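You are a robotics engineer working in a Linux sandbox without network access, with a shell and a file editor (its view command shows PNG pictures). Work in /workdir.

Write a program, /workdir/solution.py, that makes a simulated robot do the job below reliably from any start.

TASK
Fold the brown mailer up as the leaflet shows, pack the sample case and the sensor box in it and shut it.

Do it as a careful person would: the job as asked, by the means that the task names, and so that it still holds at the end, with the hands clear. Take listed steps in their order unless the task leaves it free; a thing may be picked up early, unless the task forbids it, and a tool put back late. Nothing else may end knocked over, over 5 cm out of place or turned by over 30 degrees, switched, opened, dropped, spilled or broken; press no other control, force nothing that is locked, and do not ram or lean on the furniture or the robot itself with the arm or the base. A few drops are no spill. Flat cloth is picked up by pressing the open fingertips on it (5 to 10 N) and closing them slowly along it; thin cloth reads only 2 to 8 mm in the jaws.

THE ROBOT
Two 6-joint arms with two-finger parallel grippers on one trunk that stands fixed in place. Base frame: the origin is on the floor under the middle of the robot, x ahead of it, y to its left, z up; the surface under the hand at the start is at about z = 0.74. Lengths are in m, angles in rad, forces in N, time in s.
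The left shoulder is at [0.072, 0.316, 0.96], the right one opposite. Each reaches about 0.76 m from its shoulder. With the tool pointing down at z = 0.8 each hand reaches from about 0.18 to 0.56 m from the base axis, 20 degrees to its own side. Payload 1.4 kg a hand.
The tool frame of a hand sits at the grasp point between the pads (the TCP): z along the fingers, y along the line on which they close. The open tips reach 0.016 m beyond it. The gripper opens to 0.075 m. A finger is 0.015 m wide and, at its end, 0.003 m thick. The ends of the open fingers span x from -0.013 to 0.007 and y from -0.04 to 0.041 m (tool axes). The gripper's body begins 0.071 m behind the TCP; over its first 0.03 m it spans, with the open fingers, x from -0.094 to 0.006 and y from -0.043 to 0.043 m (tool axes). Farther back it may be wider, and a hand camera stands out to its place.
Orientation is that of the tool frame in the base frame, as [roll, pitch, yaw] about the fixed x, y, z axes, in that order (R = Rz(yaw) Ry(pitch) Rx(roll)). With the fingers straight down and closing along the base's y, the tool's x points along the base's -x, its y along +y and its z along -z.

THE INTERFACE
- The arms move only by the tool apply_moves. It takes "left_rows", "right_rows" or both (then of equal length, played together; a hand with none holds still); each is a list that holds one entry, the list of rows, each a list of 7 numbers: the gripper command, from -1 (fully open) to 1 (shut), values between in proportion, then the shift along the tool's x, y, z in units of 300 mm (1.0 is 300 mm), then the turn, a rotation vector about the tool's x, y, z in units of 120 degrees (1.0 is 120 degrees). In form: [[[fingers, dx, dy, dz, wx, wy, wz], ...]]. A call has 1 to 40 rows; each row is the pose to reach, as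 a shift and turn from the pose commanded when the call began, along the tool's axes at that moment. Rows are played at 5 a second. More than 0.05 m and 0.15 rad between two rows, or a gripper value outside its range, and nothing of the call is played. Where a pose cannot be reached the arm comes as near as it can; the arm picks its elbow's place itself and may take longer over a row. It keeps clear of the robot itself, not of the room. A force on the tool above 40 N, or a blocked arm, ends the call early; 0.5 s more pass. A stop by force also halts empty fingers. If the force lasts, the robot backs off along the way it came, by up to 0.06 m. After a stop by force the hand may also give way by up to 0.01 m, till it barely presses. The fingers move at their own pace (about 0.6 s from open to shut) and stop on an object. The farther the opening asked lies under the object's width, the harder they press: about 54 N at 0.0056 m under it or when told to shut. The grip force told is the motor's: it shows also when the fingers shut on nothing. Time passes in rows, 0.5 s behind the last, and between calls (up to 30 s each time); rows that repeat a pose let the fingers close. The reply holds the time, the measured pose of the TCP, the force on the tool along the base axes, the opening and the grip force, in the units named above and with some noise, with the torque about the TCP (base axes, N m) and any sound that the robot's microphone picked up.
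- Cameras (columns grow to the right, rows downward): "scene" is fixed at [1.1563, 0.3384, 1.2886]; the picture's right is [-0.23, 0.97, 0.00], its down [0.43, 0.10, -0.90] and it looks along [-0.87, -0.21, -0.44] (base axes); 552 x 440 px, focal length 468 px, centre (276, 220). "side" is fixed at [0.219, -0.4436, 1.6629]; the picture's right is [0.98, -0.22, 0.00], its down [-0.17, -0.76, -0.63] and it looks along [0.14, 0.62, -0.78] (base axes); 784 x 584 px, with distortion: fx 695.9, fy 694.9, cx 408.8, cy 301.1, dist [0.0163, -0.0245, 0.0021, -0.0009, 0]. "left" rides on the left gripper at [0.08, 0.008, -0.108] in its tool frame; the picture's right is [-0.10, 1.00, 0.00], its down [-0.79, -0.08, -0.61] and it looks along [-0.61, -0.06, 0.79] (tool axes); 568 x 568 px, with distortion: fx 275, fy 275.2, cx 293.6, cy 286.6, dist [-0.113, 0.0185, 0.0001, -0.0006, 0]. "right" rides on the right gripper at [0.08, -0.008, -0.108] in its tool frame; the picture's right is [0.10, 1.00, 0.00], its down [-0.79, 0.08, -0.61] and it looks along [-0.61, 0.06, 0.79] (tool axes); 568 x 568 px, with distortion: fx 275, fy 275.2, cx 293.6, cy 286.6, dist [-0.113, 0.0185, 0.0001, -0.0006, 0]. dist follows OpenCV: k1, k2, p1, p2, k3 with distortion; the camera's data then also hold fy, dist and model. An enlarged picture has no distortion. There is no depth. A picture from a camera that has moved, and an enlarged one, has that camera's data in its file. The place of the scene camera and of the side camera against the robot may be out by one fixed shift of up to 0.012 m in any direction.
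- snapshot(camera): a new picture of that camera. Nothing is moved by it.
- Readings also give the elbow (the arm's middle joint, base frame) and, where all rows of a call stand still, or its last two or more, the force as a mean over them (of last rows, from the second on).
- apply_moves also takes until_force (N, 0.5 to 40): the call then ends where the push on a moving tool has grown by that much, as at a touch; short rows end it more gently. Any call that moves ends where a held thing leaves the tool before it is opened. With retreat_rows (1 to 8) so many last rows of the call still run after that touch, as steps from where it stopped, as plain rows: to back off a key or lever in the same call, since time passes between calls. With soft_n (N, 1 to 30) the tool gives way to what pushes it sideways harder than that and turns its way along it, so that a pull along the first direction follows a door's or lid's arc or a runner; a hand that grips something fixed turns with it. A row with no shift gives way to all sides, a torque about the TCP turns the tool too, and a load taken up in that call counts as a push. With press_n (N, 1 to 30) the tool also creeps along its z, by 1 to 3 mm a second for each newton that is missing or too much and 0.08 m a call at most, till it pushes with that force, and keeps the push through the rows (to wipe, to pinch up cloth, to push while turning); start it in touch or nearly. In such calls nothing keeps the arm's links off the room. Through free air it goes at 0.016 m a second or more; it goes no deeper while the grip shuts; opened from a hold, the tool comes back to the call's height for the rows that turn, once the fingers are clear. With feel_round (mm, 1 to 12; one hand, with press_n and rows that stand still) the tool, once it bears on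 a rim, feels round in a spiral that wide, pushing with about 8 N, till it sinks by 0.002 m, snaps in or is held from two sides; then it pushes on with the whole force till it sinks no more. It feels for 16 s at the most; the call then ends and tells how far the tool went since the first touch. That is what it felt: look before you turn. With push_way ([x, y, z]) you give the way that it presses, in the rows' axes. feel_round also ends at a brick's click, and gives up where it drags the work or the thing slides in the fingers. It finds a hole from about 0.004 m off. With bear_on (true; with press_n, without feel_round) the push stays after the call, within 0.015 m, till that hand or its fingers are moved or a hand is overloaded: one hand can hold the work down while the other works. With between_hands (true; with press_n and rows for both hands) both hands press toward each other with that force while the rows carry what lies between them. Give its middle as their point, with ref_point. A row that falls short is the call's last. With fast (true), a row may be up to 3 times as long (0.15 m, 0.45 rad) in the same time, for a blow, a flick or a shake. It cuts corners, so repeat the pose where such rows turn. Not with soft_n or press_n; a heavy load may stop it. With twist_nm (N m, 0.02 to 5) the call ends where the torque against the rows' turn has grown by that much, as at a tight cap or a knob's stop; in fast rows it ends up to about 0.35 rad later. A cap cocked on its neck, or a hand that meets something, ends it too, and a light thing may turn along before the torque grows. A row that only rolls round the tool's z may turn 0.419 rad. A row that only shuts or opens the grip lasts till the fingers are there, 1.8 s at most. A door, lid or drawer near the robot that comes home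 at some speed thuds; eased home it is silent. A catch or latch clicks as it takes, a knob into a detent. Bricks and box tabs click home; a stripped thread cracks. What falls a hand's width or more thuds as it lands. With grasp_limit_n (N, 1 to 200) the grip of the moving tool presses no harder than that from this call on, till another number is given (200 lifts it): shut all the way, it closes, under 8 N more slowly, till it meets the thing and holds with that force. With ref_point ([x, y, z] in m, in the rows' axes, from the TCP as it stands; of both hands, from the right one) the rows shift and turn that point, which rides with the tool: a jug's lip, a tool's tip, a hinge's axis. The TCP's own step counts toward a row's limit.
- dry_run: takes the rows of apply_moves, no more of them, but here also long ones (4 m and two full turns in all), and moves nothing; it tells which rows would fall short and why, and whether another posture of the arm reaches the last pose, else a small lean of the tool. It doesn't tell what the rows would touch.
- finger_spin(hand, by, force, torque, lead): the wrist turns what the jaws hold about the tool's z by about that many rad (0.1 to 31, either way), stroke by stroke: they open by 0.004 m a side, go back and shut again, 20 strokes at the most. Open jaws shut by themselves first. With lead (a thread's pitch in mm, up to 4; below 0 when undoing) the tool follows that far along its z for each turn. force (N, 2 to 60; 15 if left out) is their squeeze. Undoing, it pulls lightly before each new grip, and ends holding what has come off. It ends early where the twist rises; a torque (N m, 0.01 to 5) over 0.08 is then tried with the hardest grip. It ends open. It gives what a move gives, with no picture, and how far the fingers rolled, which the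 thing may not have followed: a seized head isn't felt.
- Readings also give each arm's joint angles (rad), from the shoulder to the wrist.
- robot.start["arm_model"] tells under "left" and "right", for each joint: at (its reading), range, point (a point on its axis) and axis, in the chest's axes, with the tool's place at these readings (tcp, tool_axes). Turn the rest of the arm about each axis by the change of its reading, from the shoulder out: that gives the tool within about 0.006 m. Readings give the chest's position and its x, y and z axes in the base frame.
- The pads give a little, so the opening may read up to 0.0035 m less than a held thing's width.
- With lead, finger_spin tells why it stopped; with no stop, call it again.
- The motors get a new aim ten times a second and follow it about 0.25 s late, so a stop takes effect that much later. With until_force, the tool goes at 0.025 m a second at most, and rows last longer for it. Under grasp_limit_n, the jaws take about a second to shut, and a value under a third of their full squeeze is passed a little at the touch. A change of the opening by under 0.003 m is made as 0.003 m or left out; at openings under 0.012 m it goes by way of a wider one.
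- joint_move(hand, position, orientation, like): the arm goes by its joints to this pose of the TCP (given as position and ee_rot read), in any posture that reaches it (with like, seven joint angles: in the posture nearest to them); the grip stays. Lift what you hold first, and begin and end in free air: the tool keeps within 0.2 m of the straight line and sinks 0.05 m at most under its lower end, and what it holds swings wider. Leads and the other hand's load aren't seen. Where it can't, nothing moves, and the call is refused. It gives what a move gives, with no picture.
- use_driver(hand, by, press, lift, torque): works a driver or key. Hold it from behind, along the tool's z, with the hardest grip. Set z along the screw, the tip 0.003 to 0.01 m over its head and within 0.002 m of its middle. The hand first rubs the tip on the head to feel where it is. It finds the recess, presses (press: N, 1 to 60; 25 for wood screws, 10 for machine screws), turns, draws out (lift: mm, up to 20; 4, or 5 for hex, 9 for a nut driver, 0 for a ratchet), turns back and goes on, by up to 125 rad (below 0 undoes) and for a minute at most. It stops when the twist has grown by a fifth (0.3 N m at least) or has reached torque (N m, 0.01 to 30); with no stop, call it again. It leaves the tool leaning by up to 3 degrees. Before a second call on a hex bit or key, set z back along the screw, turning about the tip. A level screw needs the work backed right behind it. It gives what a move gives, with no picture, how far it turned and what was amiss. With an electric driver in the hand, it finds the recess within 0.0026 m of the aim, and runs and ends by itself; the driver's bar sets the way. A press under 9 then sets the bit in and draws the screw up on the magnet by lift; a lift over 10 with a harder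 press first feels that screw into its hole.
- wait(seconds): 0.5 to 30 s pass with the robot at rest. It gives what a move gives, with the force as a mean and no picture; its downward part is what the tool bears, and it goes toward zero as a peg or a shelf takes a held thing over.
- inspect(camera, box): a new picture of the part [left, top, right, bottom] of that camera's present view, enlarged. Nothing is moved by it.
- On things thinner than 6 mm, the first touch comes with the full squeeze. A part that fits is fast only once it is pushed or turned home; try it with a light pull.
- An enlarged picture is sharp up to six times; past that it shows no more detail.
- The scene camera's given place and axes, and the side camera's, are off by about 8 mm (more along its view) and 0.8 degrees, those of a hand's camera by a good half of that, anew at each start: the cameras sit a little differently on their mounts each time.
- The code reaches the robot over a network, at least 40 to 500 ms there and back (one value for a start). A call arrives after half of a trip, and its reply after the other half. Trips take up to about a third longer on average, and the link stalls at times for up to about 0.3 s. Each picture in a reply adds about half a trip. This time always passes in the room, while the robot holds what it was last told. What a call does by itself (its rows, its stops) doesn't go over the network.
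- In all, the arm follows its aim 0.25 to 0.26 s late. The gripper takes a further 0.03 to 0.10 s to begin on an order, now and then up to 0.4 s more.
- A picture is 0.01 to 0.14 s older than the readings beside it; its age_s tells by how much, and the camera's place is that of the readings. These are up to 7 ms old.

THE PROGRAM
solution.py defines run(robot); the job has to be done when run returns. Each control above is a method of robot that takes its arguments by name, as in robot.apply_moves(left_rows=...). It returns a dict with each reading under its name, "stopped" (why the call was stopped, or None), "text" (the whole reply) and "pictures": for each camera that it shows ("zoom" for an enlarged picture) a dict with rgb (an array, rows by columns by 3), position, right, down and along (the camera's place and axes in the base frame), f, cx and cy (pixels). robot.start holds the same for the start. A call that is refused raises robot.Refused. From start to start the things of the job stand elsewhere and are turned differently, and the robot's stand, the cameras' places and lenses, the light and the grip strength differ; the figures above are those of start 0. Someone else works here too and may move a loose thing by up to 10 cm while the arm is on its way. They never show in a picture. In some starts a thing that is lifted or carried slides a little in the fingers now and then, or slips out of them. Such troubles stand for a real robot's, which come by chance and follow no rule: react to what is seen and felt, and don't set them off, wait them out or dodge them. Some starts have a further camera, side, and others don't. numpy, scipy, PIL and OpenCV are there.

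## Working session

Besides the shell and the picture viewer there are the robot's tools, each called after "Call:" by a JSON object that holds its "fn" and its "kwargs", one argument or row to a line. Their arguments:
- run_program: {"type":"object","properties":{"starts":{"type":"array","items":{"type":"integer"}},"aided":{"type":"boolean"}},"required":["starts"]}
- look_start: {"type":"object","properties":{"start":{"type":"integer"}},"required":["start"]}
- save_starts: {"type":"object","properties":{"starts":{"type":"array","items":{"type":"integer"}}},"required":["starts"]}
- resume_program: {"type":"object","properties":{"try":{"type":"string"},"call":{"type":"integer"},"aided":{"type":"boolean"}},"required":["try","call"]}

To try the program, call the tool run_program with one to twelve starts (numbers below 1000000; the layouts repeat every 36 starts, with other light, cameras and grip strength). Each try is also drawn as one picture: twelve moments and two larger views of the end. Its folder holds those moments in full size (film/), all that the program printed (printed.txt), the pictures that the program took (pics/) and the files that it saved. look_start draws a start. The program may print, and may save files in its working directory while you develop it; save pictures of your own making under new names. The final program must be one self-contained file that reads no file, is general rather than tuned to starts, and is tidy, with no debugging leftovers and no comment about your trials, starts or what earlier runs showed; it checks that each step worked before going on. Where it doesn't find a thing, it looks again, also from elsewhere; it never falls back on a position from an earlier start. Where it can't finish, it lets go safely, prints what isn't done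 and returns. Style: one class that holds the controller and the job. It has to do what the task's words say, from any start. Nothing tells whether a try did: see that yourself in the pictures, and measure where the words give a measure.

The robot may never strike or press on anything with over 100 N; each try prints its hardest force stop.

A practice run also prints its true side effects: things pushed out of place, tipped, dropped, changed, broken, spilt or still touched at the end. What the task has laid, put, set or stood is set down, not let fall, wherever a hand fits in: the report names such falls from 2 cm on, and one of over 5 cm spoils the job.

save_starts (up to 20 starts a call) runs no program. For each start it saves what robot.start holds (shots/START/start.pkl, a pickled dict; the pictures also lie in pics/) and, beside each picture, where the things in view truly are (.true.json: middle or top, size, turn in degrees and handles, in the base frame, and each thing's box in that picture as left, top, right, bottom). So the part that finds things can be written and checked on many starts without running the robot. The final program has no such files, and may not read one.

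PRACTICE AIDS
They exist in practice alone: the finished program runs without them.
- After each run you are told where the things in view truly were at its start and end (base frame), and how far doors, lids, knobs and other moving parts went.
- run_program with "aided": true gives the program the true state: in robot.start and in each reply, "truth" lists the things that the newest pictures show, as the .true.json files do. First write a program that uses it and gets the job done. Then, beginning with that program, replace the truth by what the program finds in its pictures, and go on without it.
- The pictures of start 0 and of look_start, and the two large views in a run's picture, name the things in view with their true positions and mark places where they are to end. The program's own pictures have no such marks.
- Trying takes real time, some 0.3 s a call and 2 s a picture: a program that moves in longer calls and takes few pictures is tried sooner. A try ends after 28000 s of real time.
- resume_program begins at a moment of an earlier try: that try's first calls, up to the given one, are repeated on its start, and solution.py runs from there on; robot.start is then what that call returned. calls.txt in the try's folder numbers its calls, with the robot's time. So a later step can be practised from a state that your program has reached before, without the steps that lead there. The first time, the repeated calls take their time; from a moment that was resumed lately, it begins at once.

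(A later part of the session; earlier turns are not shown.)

```bash
cd /workdir && cat src/a_base.py
```

```text
"""Fold the brown mailer, pack the sample case and the sensor box in it, and shut it.

Lengths are in mm and z counts from the table top. Hinge angles, yaws and leans are in degrees.
The mailer's frame lies in the middle of its floor, x to the right and y toward the lid.
A side s is +1 for the right hand or the mailer's right half, and -1 for the left.
"""
import itertools
import re

import cv2
import numpy as np

RIGHT, LEFT = 1, -1
SIDES = (RIGHT, LEFT)
NAME = {RIGHT: 'right', LEFT: 'left'}
TABLE = 740.0
X, Y, Z = np.eye(3)


# ---------------------------------------------------------------- poses

def unit(v):
    v = np.asarray(v, float)
    return v / np.linalg.norm(v, axis=-1, keepdims=True)


def spin(vector):
    """Rotation matrix of a rotation vector (rad)."""
    return cv2.Rodrigues(np.asarray(vector, float))[0]


def about(axis, degrees):
    return spin(np.radians(degrees) * np.asarray(axis, float))


def spin_of(R):
    """Rotation vector (rad) of a rotation matrix."""
    v = np.array([R[2, 1] - R[1, 2], R[0, 2] - R[2, 0], R[1, 0] - R[0, 1]]) / 2
    return v if np.trace(R) > 2.999999 else cv2.Rodrigues(np.ascontiguousarray(R))[0].ravel()


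def pose(R=np.eye(3), p=(0, 0, 0)):
    T = np.eye(4)
    T[:3, :3], T[:3, 3] = R, p
    return T


def planar(x, y, yaw, z=0):
    return pose(about(Z, yaw), (x, y, z))


def flat(T):
    """The x, y and yaw of a pose."""
    return np.r_[T[:2, 3], np.degrees(np.arctan2(T[1, 0], T[0, 0]))]


def carried(T, points):
    return np.asarray(points, float) @ T[:3, :3].T + T[:3, 3]


def between(A, B):
    """Shift and rotation vector from pose A to pose B, in A's axes."""
    return np.r_[A[:3, :3].T @ (B[:3, 3] - A[:3, 3]), spin_of(A[:3, :3].T @ B[:3, :3])]


def stepped(T, step):
    return T @ pose(spin(step[3:]), step[:3])


def frame(z, x):
    """Tool axes with the fingers along z and the camera's side as near to x as can be."""
    z = unit(z)
    x = unit(np.asarray(x, float) - z * (z @ np.asarray(x)))
    return np.column_stack([x, np.cross(z, x), z])


def lean(camera, to_x=0, to_y=0):
    """Tool axes for fingers that point down, with the wrist leaning toward +x and +y."""
    return frame(-np.r_[np.tan(np.radians([to_x, to_y])), 1], camera)


def polar(degrees):
    return np.array([np.cos(np.radians(degrees)), np.sin(np.radians(degrees))])


def grid(*ranges):
    return np.array(list(itertools.product(*ranges)), float)


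def wrapped(degrees, period=360):
    return (degrees + period / 2) % period - period / 2


# ---------------------------------------------------------------- the arms

JOINT_LOW = np.array([-2.583, -1.536, 0.035, -1.536, 0.035, -2.059])
JOINT_HIGH = np.array([3.019, 2.059, 3.054, 1.536, 3.107, 2.059])
JOINT_ZERO = np.array([0, 0, np.pi / 2, 0, np.pi / 2, 0])
JOINT_POINTS = np.array([[0, 0, 0], [20, 0, 0], [20, 0, 264], [265, 0, 324], [339, 0, 324], [339, 0, 324]])
SHOULDER = {s: np.array([60, -300 * s, 960 - TABLE]) for s in SIDES}
STIFFNESS = np.array([80, 80, 80, 10, 10, 10.0])
FRICTION = np.radians([0.28, 1.25, 0.85, 0.7, 0.75, 0.68])
OPEN = 75.0
TIP = np.array([0, 0, 16.0])

# What the motors do not read, as mean and spread: joint offsets, sag per N m, backlash, shift and
# turn of the shoulder, link lengths, shift and turn of the camera on its mount.
FLAW_MEAN = np.r_[0, 0.015, 0, 0.02, 0, 0, 0, 0.0003, 0.0002, 0.01, 0.006, 0,
                  np.radians([0.19, 0.08, 0.05, 0.08, 0.15, 0.12]), 5, 0, -4, 0, -0.023, 0, -2, -1, -3, 0, np.zeros(6)]
FLAW_SPREAD = np.r_[0.012, 0.015, 0.015, 0.045, 0.04, 0.05, 1e-5, 6e-4, 6e-4, 0.002, 0.002, 1e-5,
                    [7e-4] * 6, [7] * 3, [0.005] * 3, [2.5] * 4, [3.2] * 3, [0.006] * 3]


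def forward(s, q):
    """Tool pose, and the point and axis of each joint, at joint angles q."""
    T, points, axes = pose(p=SHOULDER[s]), [], []
    for point, axis, angle in zip(JOINT_POINTS, (s * Z, Y, Y, Y, -s * Z, s * X), q - JOINT_ZERO):
        points.append(carried(T, point))
        axes.append(T[:3, :3] @ axis)
        R = spin(axis * angle)
        T = T @ pose(R, point - R @ point)
    return T @ pose(np.column_stack([-Z, Y, X]), [505.3, 0, 280]), np.array(points), np.array(axes)


def inverse(s, T):
    """Joint angles for a tool pose, limits unheeded; beyond its reach the arm comes out straight."""
    wrist = carried(T, [-44, 0, -166.3]) - SHOULDER[s]
    azimuth = np.arctan2(wrist[1], wrist[0])
    R = spin(-azimuth * Z) @ T[:3, :3]
    swing, pitch = np.arcsin(np.clip(R[1, 2], -1, 1)), np.arctan2(-R[2, 2], R[0, 2])
    out, up = np.hypot(*wrist[:2]) - 20 - 74 * np.cos(pitch), wrist[2] + 74 * np.sin(pitch)
    span = np.hypot(out, up)
    upper = np.arctan2(out, up) - np.arccos(np.clip((264 ** 2 + span ** 2 - 245 ** 2 - 60 ** 2) / (528 * span), -1, 1))
    fore = np.arctan2(264 * np.cos(upper) - up, out - 264 * np.sin(upper)) + np.arctan2(60, 245)
    x = (spin(pitch * Y) @ spin(swing * Z)).T @ R[:, 0]
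    return np.array([s * azimuth, upper, fore - upper + np.pi / 2, pitch - fore, np.pi / 2 - s * swing,
                     s * np.arctan2(x[1], -x[2])])


def leeway(q):
    """Distance (rad) of the joint angles from their limits, and of the elbow from straight."""
    return min((q - JOINT_LOW).min(), (JOINT_HIGH - q).min(), (q[2] - 0.4) / 2)


def torques(points, axes, at, force):
    return np.cross(axes, at - points) @ force / 1000


def actual(s, flaws, q, heading, push):
    """Where the tool truly is when the motors read q, last went along `heading` and push with a force."""
    T, points, axes = forward(s, q)
    masses = np.array([1.47, 0.98, 0.46, 0.35, 0.6])
    centres = np.array([points[1:3].mean(0), points[2:4].mean(0), points[4], points[4], carried(T, [-44, 0, -100])])
    levers = np.cross(axes[:, None], centres - points[:, None])[..., 2] * np.triu(np.ones((6, 6)))[:, 1:]
    load = -9.81e-3 * levers @ masses - torques(points, axes, T[:3, 3], push)
    T, points, axes = forward(s, q + flaws[:6] + flaws[6:12] * load - flaws[12:18] * heading)
    T[:3, 3] += flaws[24:28] @ np.vstack([unit(np.diff(points[1:5], axis=0)), axes[1]]) - SHOULDER[s]
    return pose(spin(flaws[21:24]), SHOULDER[s] + flaws[18:21]) @ T


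HAND_BALLS = np.array([*np.linspace([-44, 0, -100, 29], [-44, 0, -180, 30], 5), [-86, 0, -98, 16],
                       *[[x, y, -76, 15] for x in (-84, -58, -32, -7) for y in (-30, -10, 10, 30)],
                       *np.linspace([0, 0, -124, 6], [64, 0, -124, 6], 5), [84, 0, -122, 18]])
FINGER_BALLS = np.array([[0, 1.5, 13, 3.5], [-4, 2, 4, 5], [-1, 4, -10, 7], [-18, 4, -10, 7], [-3, 7, -28, 9],
                         [-20, 7, -28, 9], [-37, 7, -28, 9], [-6, 12, -53, 13], [-30, 12, -53, 13],
                         [-55, 12, -53, 13], [-84, 12, -60, 13]])
BEAM_BALLS = grid((50, 115), range(-360, 361, 40), [835 - TABLE], [50])
LINK_BALLS, WRIST_BALLS = 15, 20


def balls(s, q, gap):
    """The arm as balls (x, y, z, radius), from the shoulder to the fingers."""
    T, (_, shoulder, elbow, wrist, swivel, _), (_, pin, *_) = forward(s, q)
    ahead, neck = spin(pin * np.arctan2(60, 245)) @ unit(wrist - elbow), unit(swivel - wrist)
    over, out = np.cross(ahead, pin), np.cross(neck, pin)
    arm = [*np.linspace(np.r_[shoulder, 40], np.r_[elbow, 35], 7), np.r_[elbow + 18 * pin, 40],
           np.r_[elbow - 18 * pin, 40], np.r_[elbow + 55 * over + 40 * ahead, 42],
           *np.linspace(np.r_[elbow + 60 * over + 80 * ahead, 30], np.r_[wrist - 40 * ahead, 30], 5),
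           np.r_[wrist + 8 * pin, 37], np.r_[wrist - 8 * pin, 37], np.r_[wrist + 20 * neck + 50 * out, 30],
           np.r_[swivel + 55 * out, 34], np.r_[swivel + 80 * out, 34]]
    finger = FINGER_BALLS + [0, gap / 2, 0, 0]
    hand = np.vstack([HAND_BALLS, finger, finger * [1, -1, 1, 1]])
    return np.vstack([arm, np.c_[carried(T, hand[:, :3]), hand[:, 3]]])


def apart(A, B):
    return np.linalg.norm(A[:, None, :3] - B[:, :3], axis=2) - A[:, 3:] - B[:, 3]


def from_body(s, arm):
    """Room between an arm's wrist and hand and the robot's beam and its own upper arm."""
    outer = arm[LINK_BALLS:]
    d = np.c_[outer[:, 0] - 160, abs(outer[:, 1]) - 450, abs(outer[:, 2] + TABLE - 835) - 42]
    beam = np.linalg.norm(np.maximum(d, 0), axis=1) + np.minimum(d.max(1), 0) - outer[:, 3]
    own = np.vstack([arm[:5], np.r_[SHOULDER[s] - 70 * Z, 50], np.r_[SHOULDER[s] - 30 * Z, 50]])
    return min(beam.min(), apart(own, arm[WRIST_BALLS:]).min())


def from_arm(A, B):
    """Room between two arms; the links must keep farther off than the hands."""
    room = apart(A, B)
    room[:LINK_BALLS] -= 30
    room[LINK_BALLS:, :LINK_BALLS] -= 30
    return room.min()


# ---------------------------------------------------------------- the mailer and its contents

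def blank():
    """The panels as (parent, point on the hinge, direction away from it, outline), lying flat."""
    def whole(half):
        return half + [(-x, y) for x, y in half[::-1] if x]

    panels = {
        'floor': (None, (0, 0), (0, 1), whole([(108.3, -66.5), (108.3, 66.5)])),
        'front': ('floor', (0, -66.5), (0, -1), whole([(105, -66.5), (105, -130), (10, -130), (7.2, -122.5),
                                                       (0, -119.5)])),
        'back': ('floor', (0, 66.5), (0, 1), whole([(105, 66.5), (105, 131.4)])),
        'lid': ('back', (0, 131.4), (0, 1), whole([(97, 131.4), (97, 261.3)])),
        'flap': ('lid', (0, 261.3), (0, 1), whole([(92.3, 261.3), (92.3, 299), (90.5, 308), (84, 316), (72, 319.5)]))}
    ear = [(105, 69), (163, 69.5), (167, 73.5), (167, 112), (141.5, 126), (105, 127.5)]
    inner = [(180, 63.3), (242, 60.3), (242, 47), (245, 46), (245, 24), (242, 23)]
    for s in SIDES:
        for name, parent, hinge, outline in (
                ('front ear', 'front', 105, [(x, -y) for x, y in ear]), ('back ear', 'back', 105, ear),
                ('outer', 'floor', 108.3, [(108.3, 67.3), (173.2, 67.3), (173.2, -67.3), (108.3, -67.3)]),
                ('ridge', ('outer', s), 173.2, [(173.2, 63.3), (180, 63.3), (180, -63.3), (173.2, -63.3)]),
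                ('inner', ('ridge', s), 180, inner + [(x, -y) for x, y in inner[::-1]]),
                ('wing', 'lid', 97, [(97, 133), (117, 139.5), (135, 160), (152.5, 188), (152.5, 234.5), (97, 253.5)])):
            panels[name, s] = (parent, (s * hinge, 0), (s, 0), [(s * x, y) for x, y in outline])
    return panels


CARD = 3.0
PANELS = blank()
HINGES = list(PANELS)[1:]
ITEMS = {'sample case': (120, 56, 15.0), 'sensor box': (100, 45, 20.0)}
BODIES = [*PANELS, *ITEMS]
# The scene is one vector: the mailer's x, y and yaw, its hinge angles, and each item's x, y, yaw and z.
SLOT = {'mailer': slice(0, 3), **{h: 3 + i for i, h in enumerate(HINGES)},
        **{item: slice(3 + len(HINGES) + 4 * i, 7 + len(HINGES) + 4 * i) for i, item in enumerate(ITEMS)}}
SCENE_SIZE = 3 + len(HINGES) + 4 * len(ITEMS)


def folded(name, angles):
    """Pose of a panel in the mailer's frame at the given hinge angles (flat where none is given)."""
    parent = PANELS[name][0]
    return np.eye(4) if parent is None else folded(parent, angles) @ hinged(name, angles.get(name, 0))


def side_wall(s, outer, fold):
    """Hinge angles of a side wall whose ridge and inner half are folded alike."""
    return {('outer', s): outer, ('ridge', s): fold, ('inner', s): fold}


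def hinged(name, angle):
    _, (x, y), (u, v), _ = PANELS[name]
    R, pivot = about((v, -u, 0), angle), np.array([x, y, CARD / 2])
    return pose(R, pivot - R @ pivot)


def placed(scene):
    """Poses of all bodies in the base frame."""
    poses = {'floor': planar(*scene[:3])}
    for name in HINGES:
        poses[name] = poses[PANELS[name][0]] @ hinged(name, scene[SLOT[name]])
    return np.array([*poses.values(), *[planar(*scene[SLOT[item]]) for item in ITEMS]])


def solids():
    """Each body as a convex set of planes, and points along its edges (body, point, way, shift to the other face)."""
    planes, edges = np.tile([0, 0, 1, -1e3], (len(BODIES), 14, 1)), []

    def trace(body, corners, z, across):
        for a, b in zip(corners[:-1], corners[1:]):
            n = int(round(np.linalg.norm(b - a) / 5))
            edges.extend([body, *(a + (b - a) * (k + 0.5) / n), z, *unit(b - a), 0, across] for k in range(n))

    for body, name in enumerate(BODIES):
        if name in ITEMS:
            outline, height = np.array([[1, 1], [-1, 1], [-1, -1], [1, -1]]) * ITEMS[name][:2] / 2, ITEMS[name][2]
        else:
            outline, height = np.array(PANELS[name][3], float), CARD
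        hull = cv2.convexHull(outline.astype('f4'))[:, 0].astype(float)
        normals = unit((np.roll(hull, -1, 0) - hull) @ [[0, -1], [1, 0]])
        planes[body, :len(hull) + 2] = [[0, 0, -1, 0], [0, 0, 1, -height],
                                        *np.c_[normals, 0 * hull[:, 0], -(normals * hull).sum(1)]]
        for z in (0, height):
            trace(body, np.vstack([outline, outline[:1]]), z, height - 2 * z)
        if name in HINGES:
            _, point, away, _ = PANELS[name]
            trace(body, outline[abs((outline - point) @ away) < 0.1] + np.multiply(away, CARD / 2), CARD, -CARD)
    return planes, np.array(edges)


PLANES, EDGES = solids()
OUTLINE = EDGES[(EDGES[:, 0] < len(PANELS)) & (EDGES[:, 3] == 0), 1:4][::4]
PIVOT = np.array([0, 60, 0])
RIM = np.array([(s * x, y, s * u, v) for s in SIDES for x, y, u, v in (
    (40, -130, 0, -1), (85, -130, 0, -1), (220, -61, 0, -1), (245, -35, 1, 0), (245, 35, 1, 0), (220, 61, 0, 1),
    (152.5, 210, 1, 0), (92.3, 285, 1, 0), (55, 319.5, 0, 1))])
WINGS = [('wing', s) for s in SIDES]
TOP = ['lid', 'flap', *WINGS]
EARS = [(name, s) for s in SIDES for name in ('back ear', 'front ear')]
TRAY = {'front': 89.3, 'back': 89.3, **dict.fromkeys(EARS, 89.6),
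        **{(name, s): angle for s in SIDES for name, angle in (('outer', 89.6), ('ridge', 94), ('inner', 86))}}
# Panels that are creased while the blank lies flat: a point on the hinge, how far out the edge is,
# the radius, tilt and end of the finger's sweep, the push on the edge, and the angle that the panel springs back to.
CREASES = {(name, s): (np.array([s * x, y, 0]), *stroke) for s in SIDES for name, x, y, stroke in (
    ('back ear', 105, 92, (62, 48, 25, 135, 6.5, 66)), ('front ear', 105, -92, (62, 48, 25, 135, 6.5, 66)),
    ('outer', 108, 0, (134, 108, 40, 112, 8, 46)))}


def footprint(item, T):
    """The x and y of the corners of an item at a pose, and of the middles of its long sides."""
    return carried(T, grid((-1, 0, 1), (-1, 1), [0]) * ITEMS[item] / 2)[:, :2]


def from_things(arm, poses):
    """Room between the balls of an arm and each body."""
    local = np.einsum('bij,bni->bnj', poses[:, :3, :3], arm[:, :3] - poses[:, None, :3, 3])
    d = local @ PLANES[..., :3].transpose(0, 2, 1) + PLANES[:, None, :, 3]
    faces, rim = d[..., :2].max(2), d[..., 2:].max(2)
    return (np.hypot(np.maximum(faces, 0), np.maximum(rim, 0)) - arm[:, 3]).min(1)
```

```bash
cd /workdir && cat src/c_ctl.py
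```

```text
# ---------------------------------------------------------------- the robot at work

FLAWS = {RIGHT: slice(0, 34), LEFT: slice(34, 68)}
SCENE = slice(68, 68 + SCENE_SIZE)
TOWARD_ROBOT = -Y
NO_PUSH = np.zeros(3)
NUDGED, SHOVED = np.array([4, 4, 1.5]), np.array([20, 20, 5])


class Packer:
    """Drives the two arms, tracks the mailer through the hand cameras and does the job."""

    def __init__(self, robot):
        self.robot, self.reply = robot, robot.start
        self.state = np.r_[FLAW_MEAN, FLAW_MEAN, np.zeros(SCENE_SIZE)]
        self.cov = np.diag(np.r_[FLAW_SPREAD, FLAW_SPREAD, np.full(SCENE_SIZE, 0.01)] ** 2)
        self.sent = {s: self.read_pose(s) for s in SIDES}
        self.mount = {s: np.linalg.inv(self.sent[s]) @ mounted(self.reply['pictures'][NAME[s]]) for s in SIDES}
        self.joints = {s: self.read_joints(s) for s in SIDES}
        self.gap = {s: self.read_gap(s) for s in SIDES}
        self.heading = {s: np.zeros(6) for s in SIDES}
        self.push = {s: NO_PUSH for s in SIDES}
        self.trim = {s: np.zeros(3) for s in SIDES}
        self.adrift, self.grey, self.heard = set(), {}, ''
        for item in ITEMS:
            self.forget(item)

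    # ------------------------------------------------------------ readings and what is believed

    def read_pose(self, s):
        roll, pitch, yaw = self.reply[NAME[s] + '_ee_rot']
        return pose(spin(yaw * Z) @ spin(pitch * Y) @ spin(roll * X),
                    1000 * np.array(self.reply[NAME[s] + '_position']) - TABLE * Z)

    def read_joints(self, s):
        return np.delete(self.reply[NAME[s] + '_joint angles'], 2)

    def read_gap(self, s):
        return 1000 * self.reply[NAME[s] + '_finger_gap']

    def stance(self, s):
        """An arm's joint readings, the way that they last went, and the hand's push."""
        q = self.read_joints(s)
        return q, np.tanh((inverse(s, self.sent[s]) - q) / 0.004), self.push[s]

    def tool(self, s):
        """Where the tool is."""
        return actual(s, self.state[FLAWS[s]], *self.stance(s))

    def aim(self, s):
        """Where the tool is meant to be."""
        return pose(p=-self.trim[s]) @ actual(s, self.state[FLAWS[s]], self.joints[s], self.heading[s], self.push[s])

    def fingertip(self, s):
        """Where the point between the fingertips is, in the mailer's frame."""
        return carried(np.linalg.inv(self.box) @ self.tool(s), TIP)

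    def lag(self, s):
        """How far the fingertips are from where they are meant to be, in the mailer's axes."""
        return self.fingertip(s) - carried(np.linalg.inv(self.box) @ self.aim(s), TIP)

    def camera(self, picture, flaws=None):
        """Where the camera was when it took a picture."""
        s = picture['hand']
        flaws = self.state[FLAWS[s]] if flaws is None else flaws
        return actual(s, flaws, *picture['stance']) @ stepped(self.mount[s], flaws[28:])

    @property
    def scene(self):
        return self.state[SCENE]

    @property
    def box(self):
        return planar(*self.scene[:3])

    def value(self, name):
        return self.scene[SLOT[name]].copy()

    def believe(self, name, value, spread):
        """Start afresh on a hinge angle or a thing's place."""
        index = np.atleast_1d(np.arange(len(self.state))[SCENE][SLOT[name]])
        self.cov[index] = self.cov[:, index] = 0
        self.state[index], self.cov[index, index] = value, np.square(spread)

    def doubt(self, name, spread):
        index = np.arange(len(self.state))[SCENE][SLOT[name]]
        self.cov[index, index] += np.square(spread)

    def expect(self, angles, spread=7):
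        for name, angle in angles.items():
            self.believe(name, angle, spread)

    def forget(self, item):
        self.believe(item, (-2000, 0, 0, -2000), 0.01)

    # ------------------------------------------------------------ moving

    def posture(self, s, T, heading=np.zeros(6), push=NO_PUSH):
        """The joint readings at which the tool truly has pose T."""
        asked = T
        for _ in range(2):
            q = inverse(s, asked)
            asked = forward(s, q)[0] @ np.linalg.inv(actual(s, self.state[FLAWS[s]], q, heading, push)) @ T
        return inverse(s, asked)

    def strained(self, s, waypoint, push):
        """The waypoint at which the motors must aim for the hand to push with a force at the given one."""
        q = self.posture(s, waypoint[0])
        T, points, axes = forward(s, q)
        q = q + torques(points, axes, T[:3, 3], push) / STIFFNESS
        return actual(s, self.state[FLAWS[s]], q, np.zeros(6), NO_PUSH), waypoint[1]

    def room(self, s, q, gap):
        """Least room between an arm at joint angles q and the robot or the table."""
        arm = balls(s, q, gap)
        return min(from_body(s, arm), from_arm(arm, balls(-s, self.joints[-s], self.gap[-s])))

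    def reachable(self, s, T, gap, slack=0.04):
        q = self.posture(s, T)
        return leeway(q) > slack and self.room(s, q, gap) > 14

    def spare(self, ways):
        """Least room that the hands have at their waypoints: to the joints' limits, the robot and each other."""
        arms, least = {s: [] for s in SIDES}, np.inf
        for s, way in ways.items():
            for T, gap in way:
                q = self.posture(s, T)
                arms[s].append(balls(s, q, gap))
                least = min(least, 300 * leeway(q), from_body(s, arms[s][-1]))
                if least < 0:
                    return least
        return min([least, *itertools.starmap(from_arm, itertools.product(*arms.values()))])

    def choose(self, variants, ways, enough=24):
        """The first variant whose waypoints have room enough, else the roomiest, else None."""
        best, most = None, 6
        for variant in variants:
            spare = self.spare(ways(variant))
            if spare > most:
                best, most = variant, spare
            if most > enough:
                break
        self.note('choose',most) if most<15 and best is not None and self.tell else 0
        return best

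    def headroom(self, s, q, gap):
        """Least room between an arm and anything known."""
        arm = balls(s, q, gap)
        arm[:, :3] = carried(actual(s, self.state[FLAWS[s]], q, np.zeros(6), NO_PUSH) @ np.linalg.inv(forward(s, q)[0]),
                             arm[:, :3])
        return min(self.room(s, q, gap), (arm[:, 2] - arm[:, 3]).min(), from_things(arm, placed(self.scene)).min())

    def move(self, ways, push=None, step=20, turn=5, hold=1, **options):
        """Lead the hands through their waypoints (tool pose, gap), `step` mm and `turn` degrees a row at most.

        The joints are soft, so each row is sent ahead of its pose by the joints' friction and by
        what makes the hand push with the force (N, in the mailer's axes) given for it.
        """
        count, here = max(map(len, ways.values())), {s: self.aim(s) for s in ways}
        paths = {s: [] for s in ways}
        for k in range(count):
            goals = {s: way[min(k, len(way) - 1)] for s, way in ways.items()}
            legs = {s: between(here[s], goals[s][0]) for s in ways}
            n = int(max(max(np.linalg.norm(d[:3]) / step, np.degrees(np.linalg.norm(d[3:])) / turn)
                        for d in legs.values())) + 1
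            for s, (T, gap) in goals.items():
                paths[s] += [(stepped(here[s], legs[s] * j / n), gap) for j in range(1, n + 1)]
                here[s] = T
        rows = {s: [] for s in ways}
        for s, path in paths.items():
            before = self.push[s]
            after = self.box[:3, :3] @ push[s] if push and push.get(s) is not None else before
            for k, (T, gap) in enumerate(path + path[-1:] * hold):
                self.push[s] = before + (after - before) * min(1, (k + 1) / min(3, len(path) + hold))
                q = self.posture(s, pose(p=self.trim[s]) @ T, self.heading[s], self.push[s])
                q = np.clip(q, JOINT_LOW + 0.01, JOINT_HIGH - 0.01)
                self.heading[s] = np.clip(self.heading[s] + (q - self.joints[s]) / 0.004, -1, 1)
                self.joints[s] = q
                nominal, points, axes = forward(s, q)
                q = q + self.heading[s] * FRICTION + torques(points, axes, nominal[:3, 3], self.push[s]) / STIFFNESS
                rows[s].append((forward(s, np.clip(q, JOINT_LOW + 0.008, JOINT_HIGH - 0.008))[0], gap))
        self.play(rows, options)

    def play(self, rows, options):
        """Send poses as rows, split as the robot asks.

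        A call ends where the fingers come off something, which makes both hands go slack; they then go on.
        """
        rows = {s: list(way) for s, way in rows.items()}
        while rows[min(rows)]:
            here, batch, done = dict(self.sent), {s: [] for s in rows}, []
            for k in range(len(rows[min(rows)])):
                legs = {s: between(here[s], way[k][0]) for s, way in rows.items()}
                n = int(max(max(np.linalg.norm(d[:3]) / 48, np.linalg.norm(d[3:]) / 0.145) for d in legs.values())) + 1
                if len(done) + n > 40:
                    break
                done += [k] * (n - 1) + [k + 1]
                for s, way in rows.items():
                    for j in range(1, n + 1):
                        d = between(self.sent[s], stepped(here[s], legs[s] * j / n))
                        batch[s].append(np.r_[1 - 2 * way[k][1] / OPEN, d[:3] / 300, d[3:] / np.radians(120)].tolist())
                    here[s] = way[k][0]
            self.reply = self.robot.apply_moves(**{NAME[s] + '_rows': [batch[s]] for s in rows}, **options)
            text, stopped = self.reply['text'], self.reply['stopped']
            self.heard += ''.join(re.findall('heard:.*', text))
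            row = re.search(r'stopped in row (\d+)', text)
            played = max(1, done[min(int(row[1]), len(done)) - 1]) if stopped and row else done[-1]
            for s, way in rows.items():
                self.sent[s], self.gap[s] = here[s], way[played - 1][1]
                del way[:min(played, len(way) - 1) if stopped else played]
                if f'{NAME[s]} hand out of reach' in text:
                    self.adrift.add(s)
            options = {}
            if stopped:
                rows = {s: rows.get(s) or [(self.sent[s], self.gap[s])] * len(rows[-s]) for s in SIDES}
                self.sent = {s: self.read_pose(s) for s in SIDES}
                if 'left the tool' not in text:
                    self.joints, self.push = {s: self.read_joints(s) for s in SIDES}, dict.fromkeys(SIDES, NO_PUSH)
                    raise RuntimeError('a hand met something: ' + str(stopped))

    def go(self, s, *way, push=None, **options):
        self.move({s: way}, {s: push}, **options)

    def at(self, point, R, gap, tip=TIP):
        """The waypoint that has the tool's point `tip` at a point of the mailer's frame, with the tool's axes R."""
        return self.box @ pose(R, np.asarray(point, float) - R @ tip), gap

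    def pinching(self, panel, angles, point, way, camera, gap=0, back=0):
        """The waypoint with the fingertips either side of a point of a panel, the fingers along `way` in its plane."""
        T = folded(panel, angles)
        R = T[:3, :3] @ frame((*way, 0), (*camera, 0))
        return self.at(carried(T, (*point, CARD / 2)) - back * R[:, 2], R, gap)

    def shifted(self, waypoint, shift, back=0):
        """A waypoint shifted in the mailer's axes, and drawn back along the fingers."""
        return pose(p=self.box[:3, :3] @ shift) @ waypoint[0] @ pose(p=-back * Z), waypoint[1]

    def by(self, s, shift=(0, 0, 0), gap=None, back=0):
        return self.shifted((self.aim(s), self.gap[s] if gap is None else gap), shift, back)

    def settle(self, s, axes=(1, 1, 1)):
        """Make up for what friction has left of the way to the present waypoint."""
        for _ in range(3):
            lag, waypoint = self.lag(s) * axes, self.by(s)
            if np.linalg.norm(lag) > 1.3:
                self.trim[s] = np.clip(self.trim[s] - self.box[:3, :3] @ lag, -8, 8)
                self.go(s, waypoint, hold=2)

    def press(self, s, push, hold=3):
        self.go(s, self.by(s), push=push, hold=hold)

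    def grip(self, s, gap, hold=3, push=None, **options):
        self.go(s, self.by(s, gap=gap), push=push, hold=hold, **options)

    def route(self, s, goal, gap):
        """Joint angles along the roomiest short way to a posture, and the room that it lacks."""
        start, wide = self.joints[s], max(gap, self.gap[s])
        wanted = min(18, self.headroom(s, start, wide) - 2, self.headroom(s, goal, wide) - 2)
        rest = self.posture(s, self.rest(s)[0])

        def raised(q, height):
            return np.clip(inverse(s, pose(p=height * Z) @ forward(s, q)[0]), JOINT_LOW + 0.03, JOINT_HIGH - 0.03)

        tried = []
        for vias in ([], [raised(start, 50)], [raised(goal, 50)], [raised(start, 60), raised(goal, 60)],
                     [raised(start, 130), raised(goal, 130)], [rest], [raised(start, 70), rest, raised(goal, 70)]):
            stops = [start, *vias, goal]
            path = [q for a, b in zip(stops[:-1], stops[1:])
                    for q in np.linspace(a, b, int(abs((b - a) * [15, 15, 15, 11, 11, 9]).max()) + 2)[1:]]
            tried.append((path, max(0, wanted - min(self.headroom(s, q, wide) for q in path))))
            if not tried[-1][1]:
                break
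        return min(tried, key=lambda entry: entry[1])

    def travel(self, s, waypoint, *then, step=45, **options):
        """Go through free air to a waypoint, and straight on through any further ones."""
        (T, gap), self.trim[s] = waypoint, np.zeros(3)
        path, _ = self.route(s, np.clip(self.posture(s, T), JOINT_LOW + 0.01, JOINT_HIGH - 0.01), gap)
        way = [(actual(s, self.state[FLAWS[s]], q, np.zeros(6), NO_PUSH), gap) for q in path[:-1]]
        self.go(s, *way, waypoint, *then, push=NO_PUSH, step=step, turn=8, **options)
        if s in self.adrift:
            self.aim_anew(s)

    def aim_anew(self, s):
        """After a pose that it could not reach, tell the robot outright where the hand belongs."""
        R, p = self.sent[s][:3, :3], self.sent[s][:3, 3]
        angles = np.arctan2(R[2, 1], R[2, 2]), -np.arcsin(R[2, 0]), np.arctan2(R[1, 0], R[0, 0])
        try:
            self.reply = self.robot.joint_move(hand=NAME[s], position=((p + TABLE * Z) / 1000).tolist(),
                                               orientation=list(map(float, angles)))
            self.adrift.remove(s)
        except self.robot.Refused:
            self.sent[s] = self.read_pose(s)

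    def approach(self, goals):
        """Take both hands through free air to their waypoints, one after the other."""
        def room(s):
            return self.room(s, self.posture(s, goals[s][0]), goals[s][1])

        first = max(SIDES, key=room)
        if room(first) < 20:
            self.retire(-first)
        for s in (first, -first):
            self.travel(s, goals[s])

    def viewpoint(self, s, eye, target, roll=0, gap=OPEN):
        """The waypoint at which the hand's camera is at `eye` and has `target` in the free part of its picture."""
        sight = np.subtract(target, eye)
        R = frame(sight, about(Z, roll) @ ((SHOULDER[s] - eye) * [1, 1, 0])) @ about(Y, 12)
        return pose(R, eye - R @ self.mount[s][:3, 3]), gap

    def rest(self, s, gap=OPEN):
        return self.viewpoint(s, np.array([290, -330 * s, 330]), (390, -190 * s, 0), gap=gap)

    def retire(self, s):
        self.travel(s, self.rest(s, self.gap[s]))

    # ------------------------------------------------------------ looking

    def shoot(self, s):
        """A picture from a hand's camera, with the arms masked out."""
        picture = dict(self.robot.snapshot(camera=NAME[s])['pictures'][NAME[s]], hand=s, stance=self.stance(s))
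        if s not in self.grey:
            light = picture['rgb'][::3, ::3].reshape(-1, 3) + 40.0
            self.grey[s] = np.median(np.log(light[:, :2] / light[:, 1:]), 0).astype('f4')
        arms = []
        for t in SIDES:
            arms.append(balls(t, self.read_joints(t), self.read_gap(t)))
            arms[-1][:, :3] = carried(self.tool(t) @ np.linalg.inv(self.read_pose(t)), arms[-1][:, :3])
        develop(picture, self.camera(picture), np.vstack([*arms, BEAM_BALLS]), self.grey[s])
        colours(picture, self.camera(picture))
        return picture

    def views(self, pictures):
        return [(picture, self.camera(picture)) for picture in pictures]

    def sensitivity(self, s, measure):
        """How a measure, given as a function of one arm's flaws, changes with the whole state."""
        flaws, slope = self.state[FLAWS[s]], np.zeros((len(measure(self.state[FLAWS[s]])), len(self.state)))
        slope[:, FLAWS[s]] = np.transpose([(measure(flaws + d) - measure(flaws - d)) / (2 * d.sum())
                                           for d in np.diag(FLAW_SPREAD / 10)])
        return slope

    def look(self, s, *guesses, picture=None):
        """Fit the scene to a new picture, starting from each guess at some angles, and take up what it tells.

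        Gives for each body the share of its edges found, or None where too little of it was in view.
        """
        picture = picture or self.shoot(s)
        camera = self.camera(picture)
        for name in HINGES:
            self.doubt(name, 4 if 10 < self.value(name) < 82 else 0)
        slope = np.vstack([self.sensitivity(s, lambda flaws: between(camera, self.camera(picture, flaws))),
                           np.eye(len(self.state))[SCENE]])
        wobble = np.r_[[0.8] * 3, [0.004] * 3, np.zeros(SCENE_SIZE)] * (1 + np.linalg.norm(picture['stance'][2]) / 8)
        doubt, fits = slope @ self.cov @ slope.T + np.diag(wobble ** 2), []
        for guess, moved in itertools.product(guesses or [{}], (False, True)):
            scene, wider = self.scene.copy(), doubt.copy()
            wider[6:9, 6:9] += moved * np.diag(np.square(SHOVED))
            for name, value in guess.items():
                scene[SLOT[name]] = value
            score, *result = fit(picture, camera, scene, wider)
            fits.append((score - moved * (4 + 0.1 * abs(score)), moved, scene, wider, *result))
        _, moved, scene, doubt, change, left, shown, quality = max(fits, key=lambda entry: entry[0])
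        found = shown @ quality / max(shown.sum(), 1)
        if found > 0.45:
            self.doubt('mailer', moved * SHOVED)
            gain = self.cov @ np.linalg.solve(doubt, slope).T
            self.state[SCENE] = scene
            self.state += gain @ change
            self.cov -= gain @ (doubt - left) @ gain.T
            self.cov = (self.cov + self.cov.T) / 2
        seen = {name: share if amount > 6 and found > 0.45 else None for name, amount, share in zip(BODIES, shown, quality)}
        seen['mailer'] = shown[:len(PANELS)] @ quality[:len(PANELS)] / max(shown[:len(PANELS)].sum(), 40)
        return seen

    def find_fingertips(self, s, picture):
        """Learn how the camera sits on the hand from where the open fingertips show."""
        found = 0
        for finger in SIDES:
            tip = np.array([[6, finger * (self.read_gap(s) / 2 + 1.2), 15.7]])

            def pixel(flaws):
                return pixels(picture, stepped(self.mount[s], flaws[28:]), tip)[0]

            expected = pixel(self.state[FLAWS[s]])
            seen = apex(picture, expected)
            if seen is not None:
                slope = self.sensitivity(s, pixel)
                spread = slope @ self.cov @ slope.T + 0.7 ** 2 * np.eye(2)
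                if (seen - expected) @ np.linalg.solve(spread, seen - expected) < 25:
                    gain = self.cov @ np.linalg.solve(spread, slope).T
                    self.state += gain @ (seen - expected)
                    self.cov -= gain @ spread @ gain.T
                    found += 1
        return found
```

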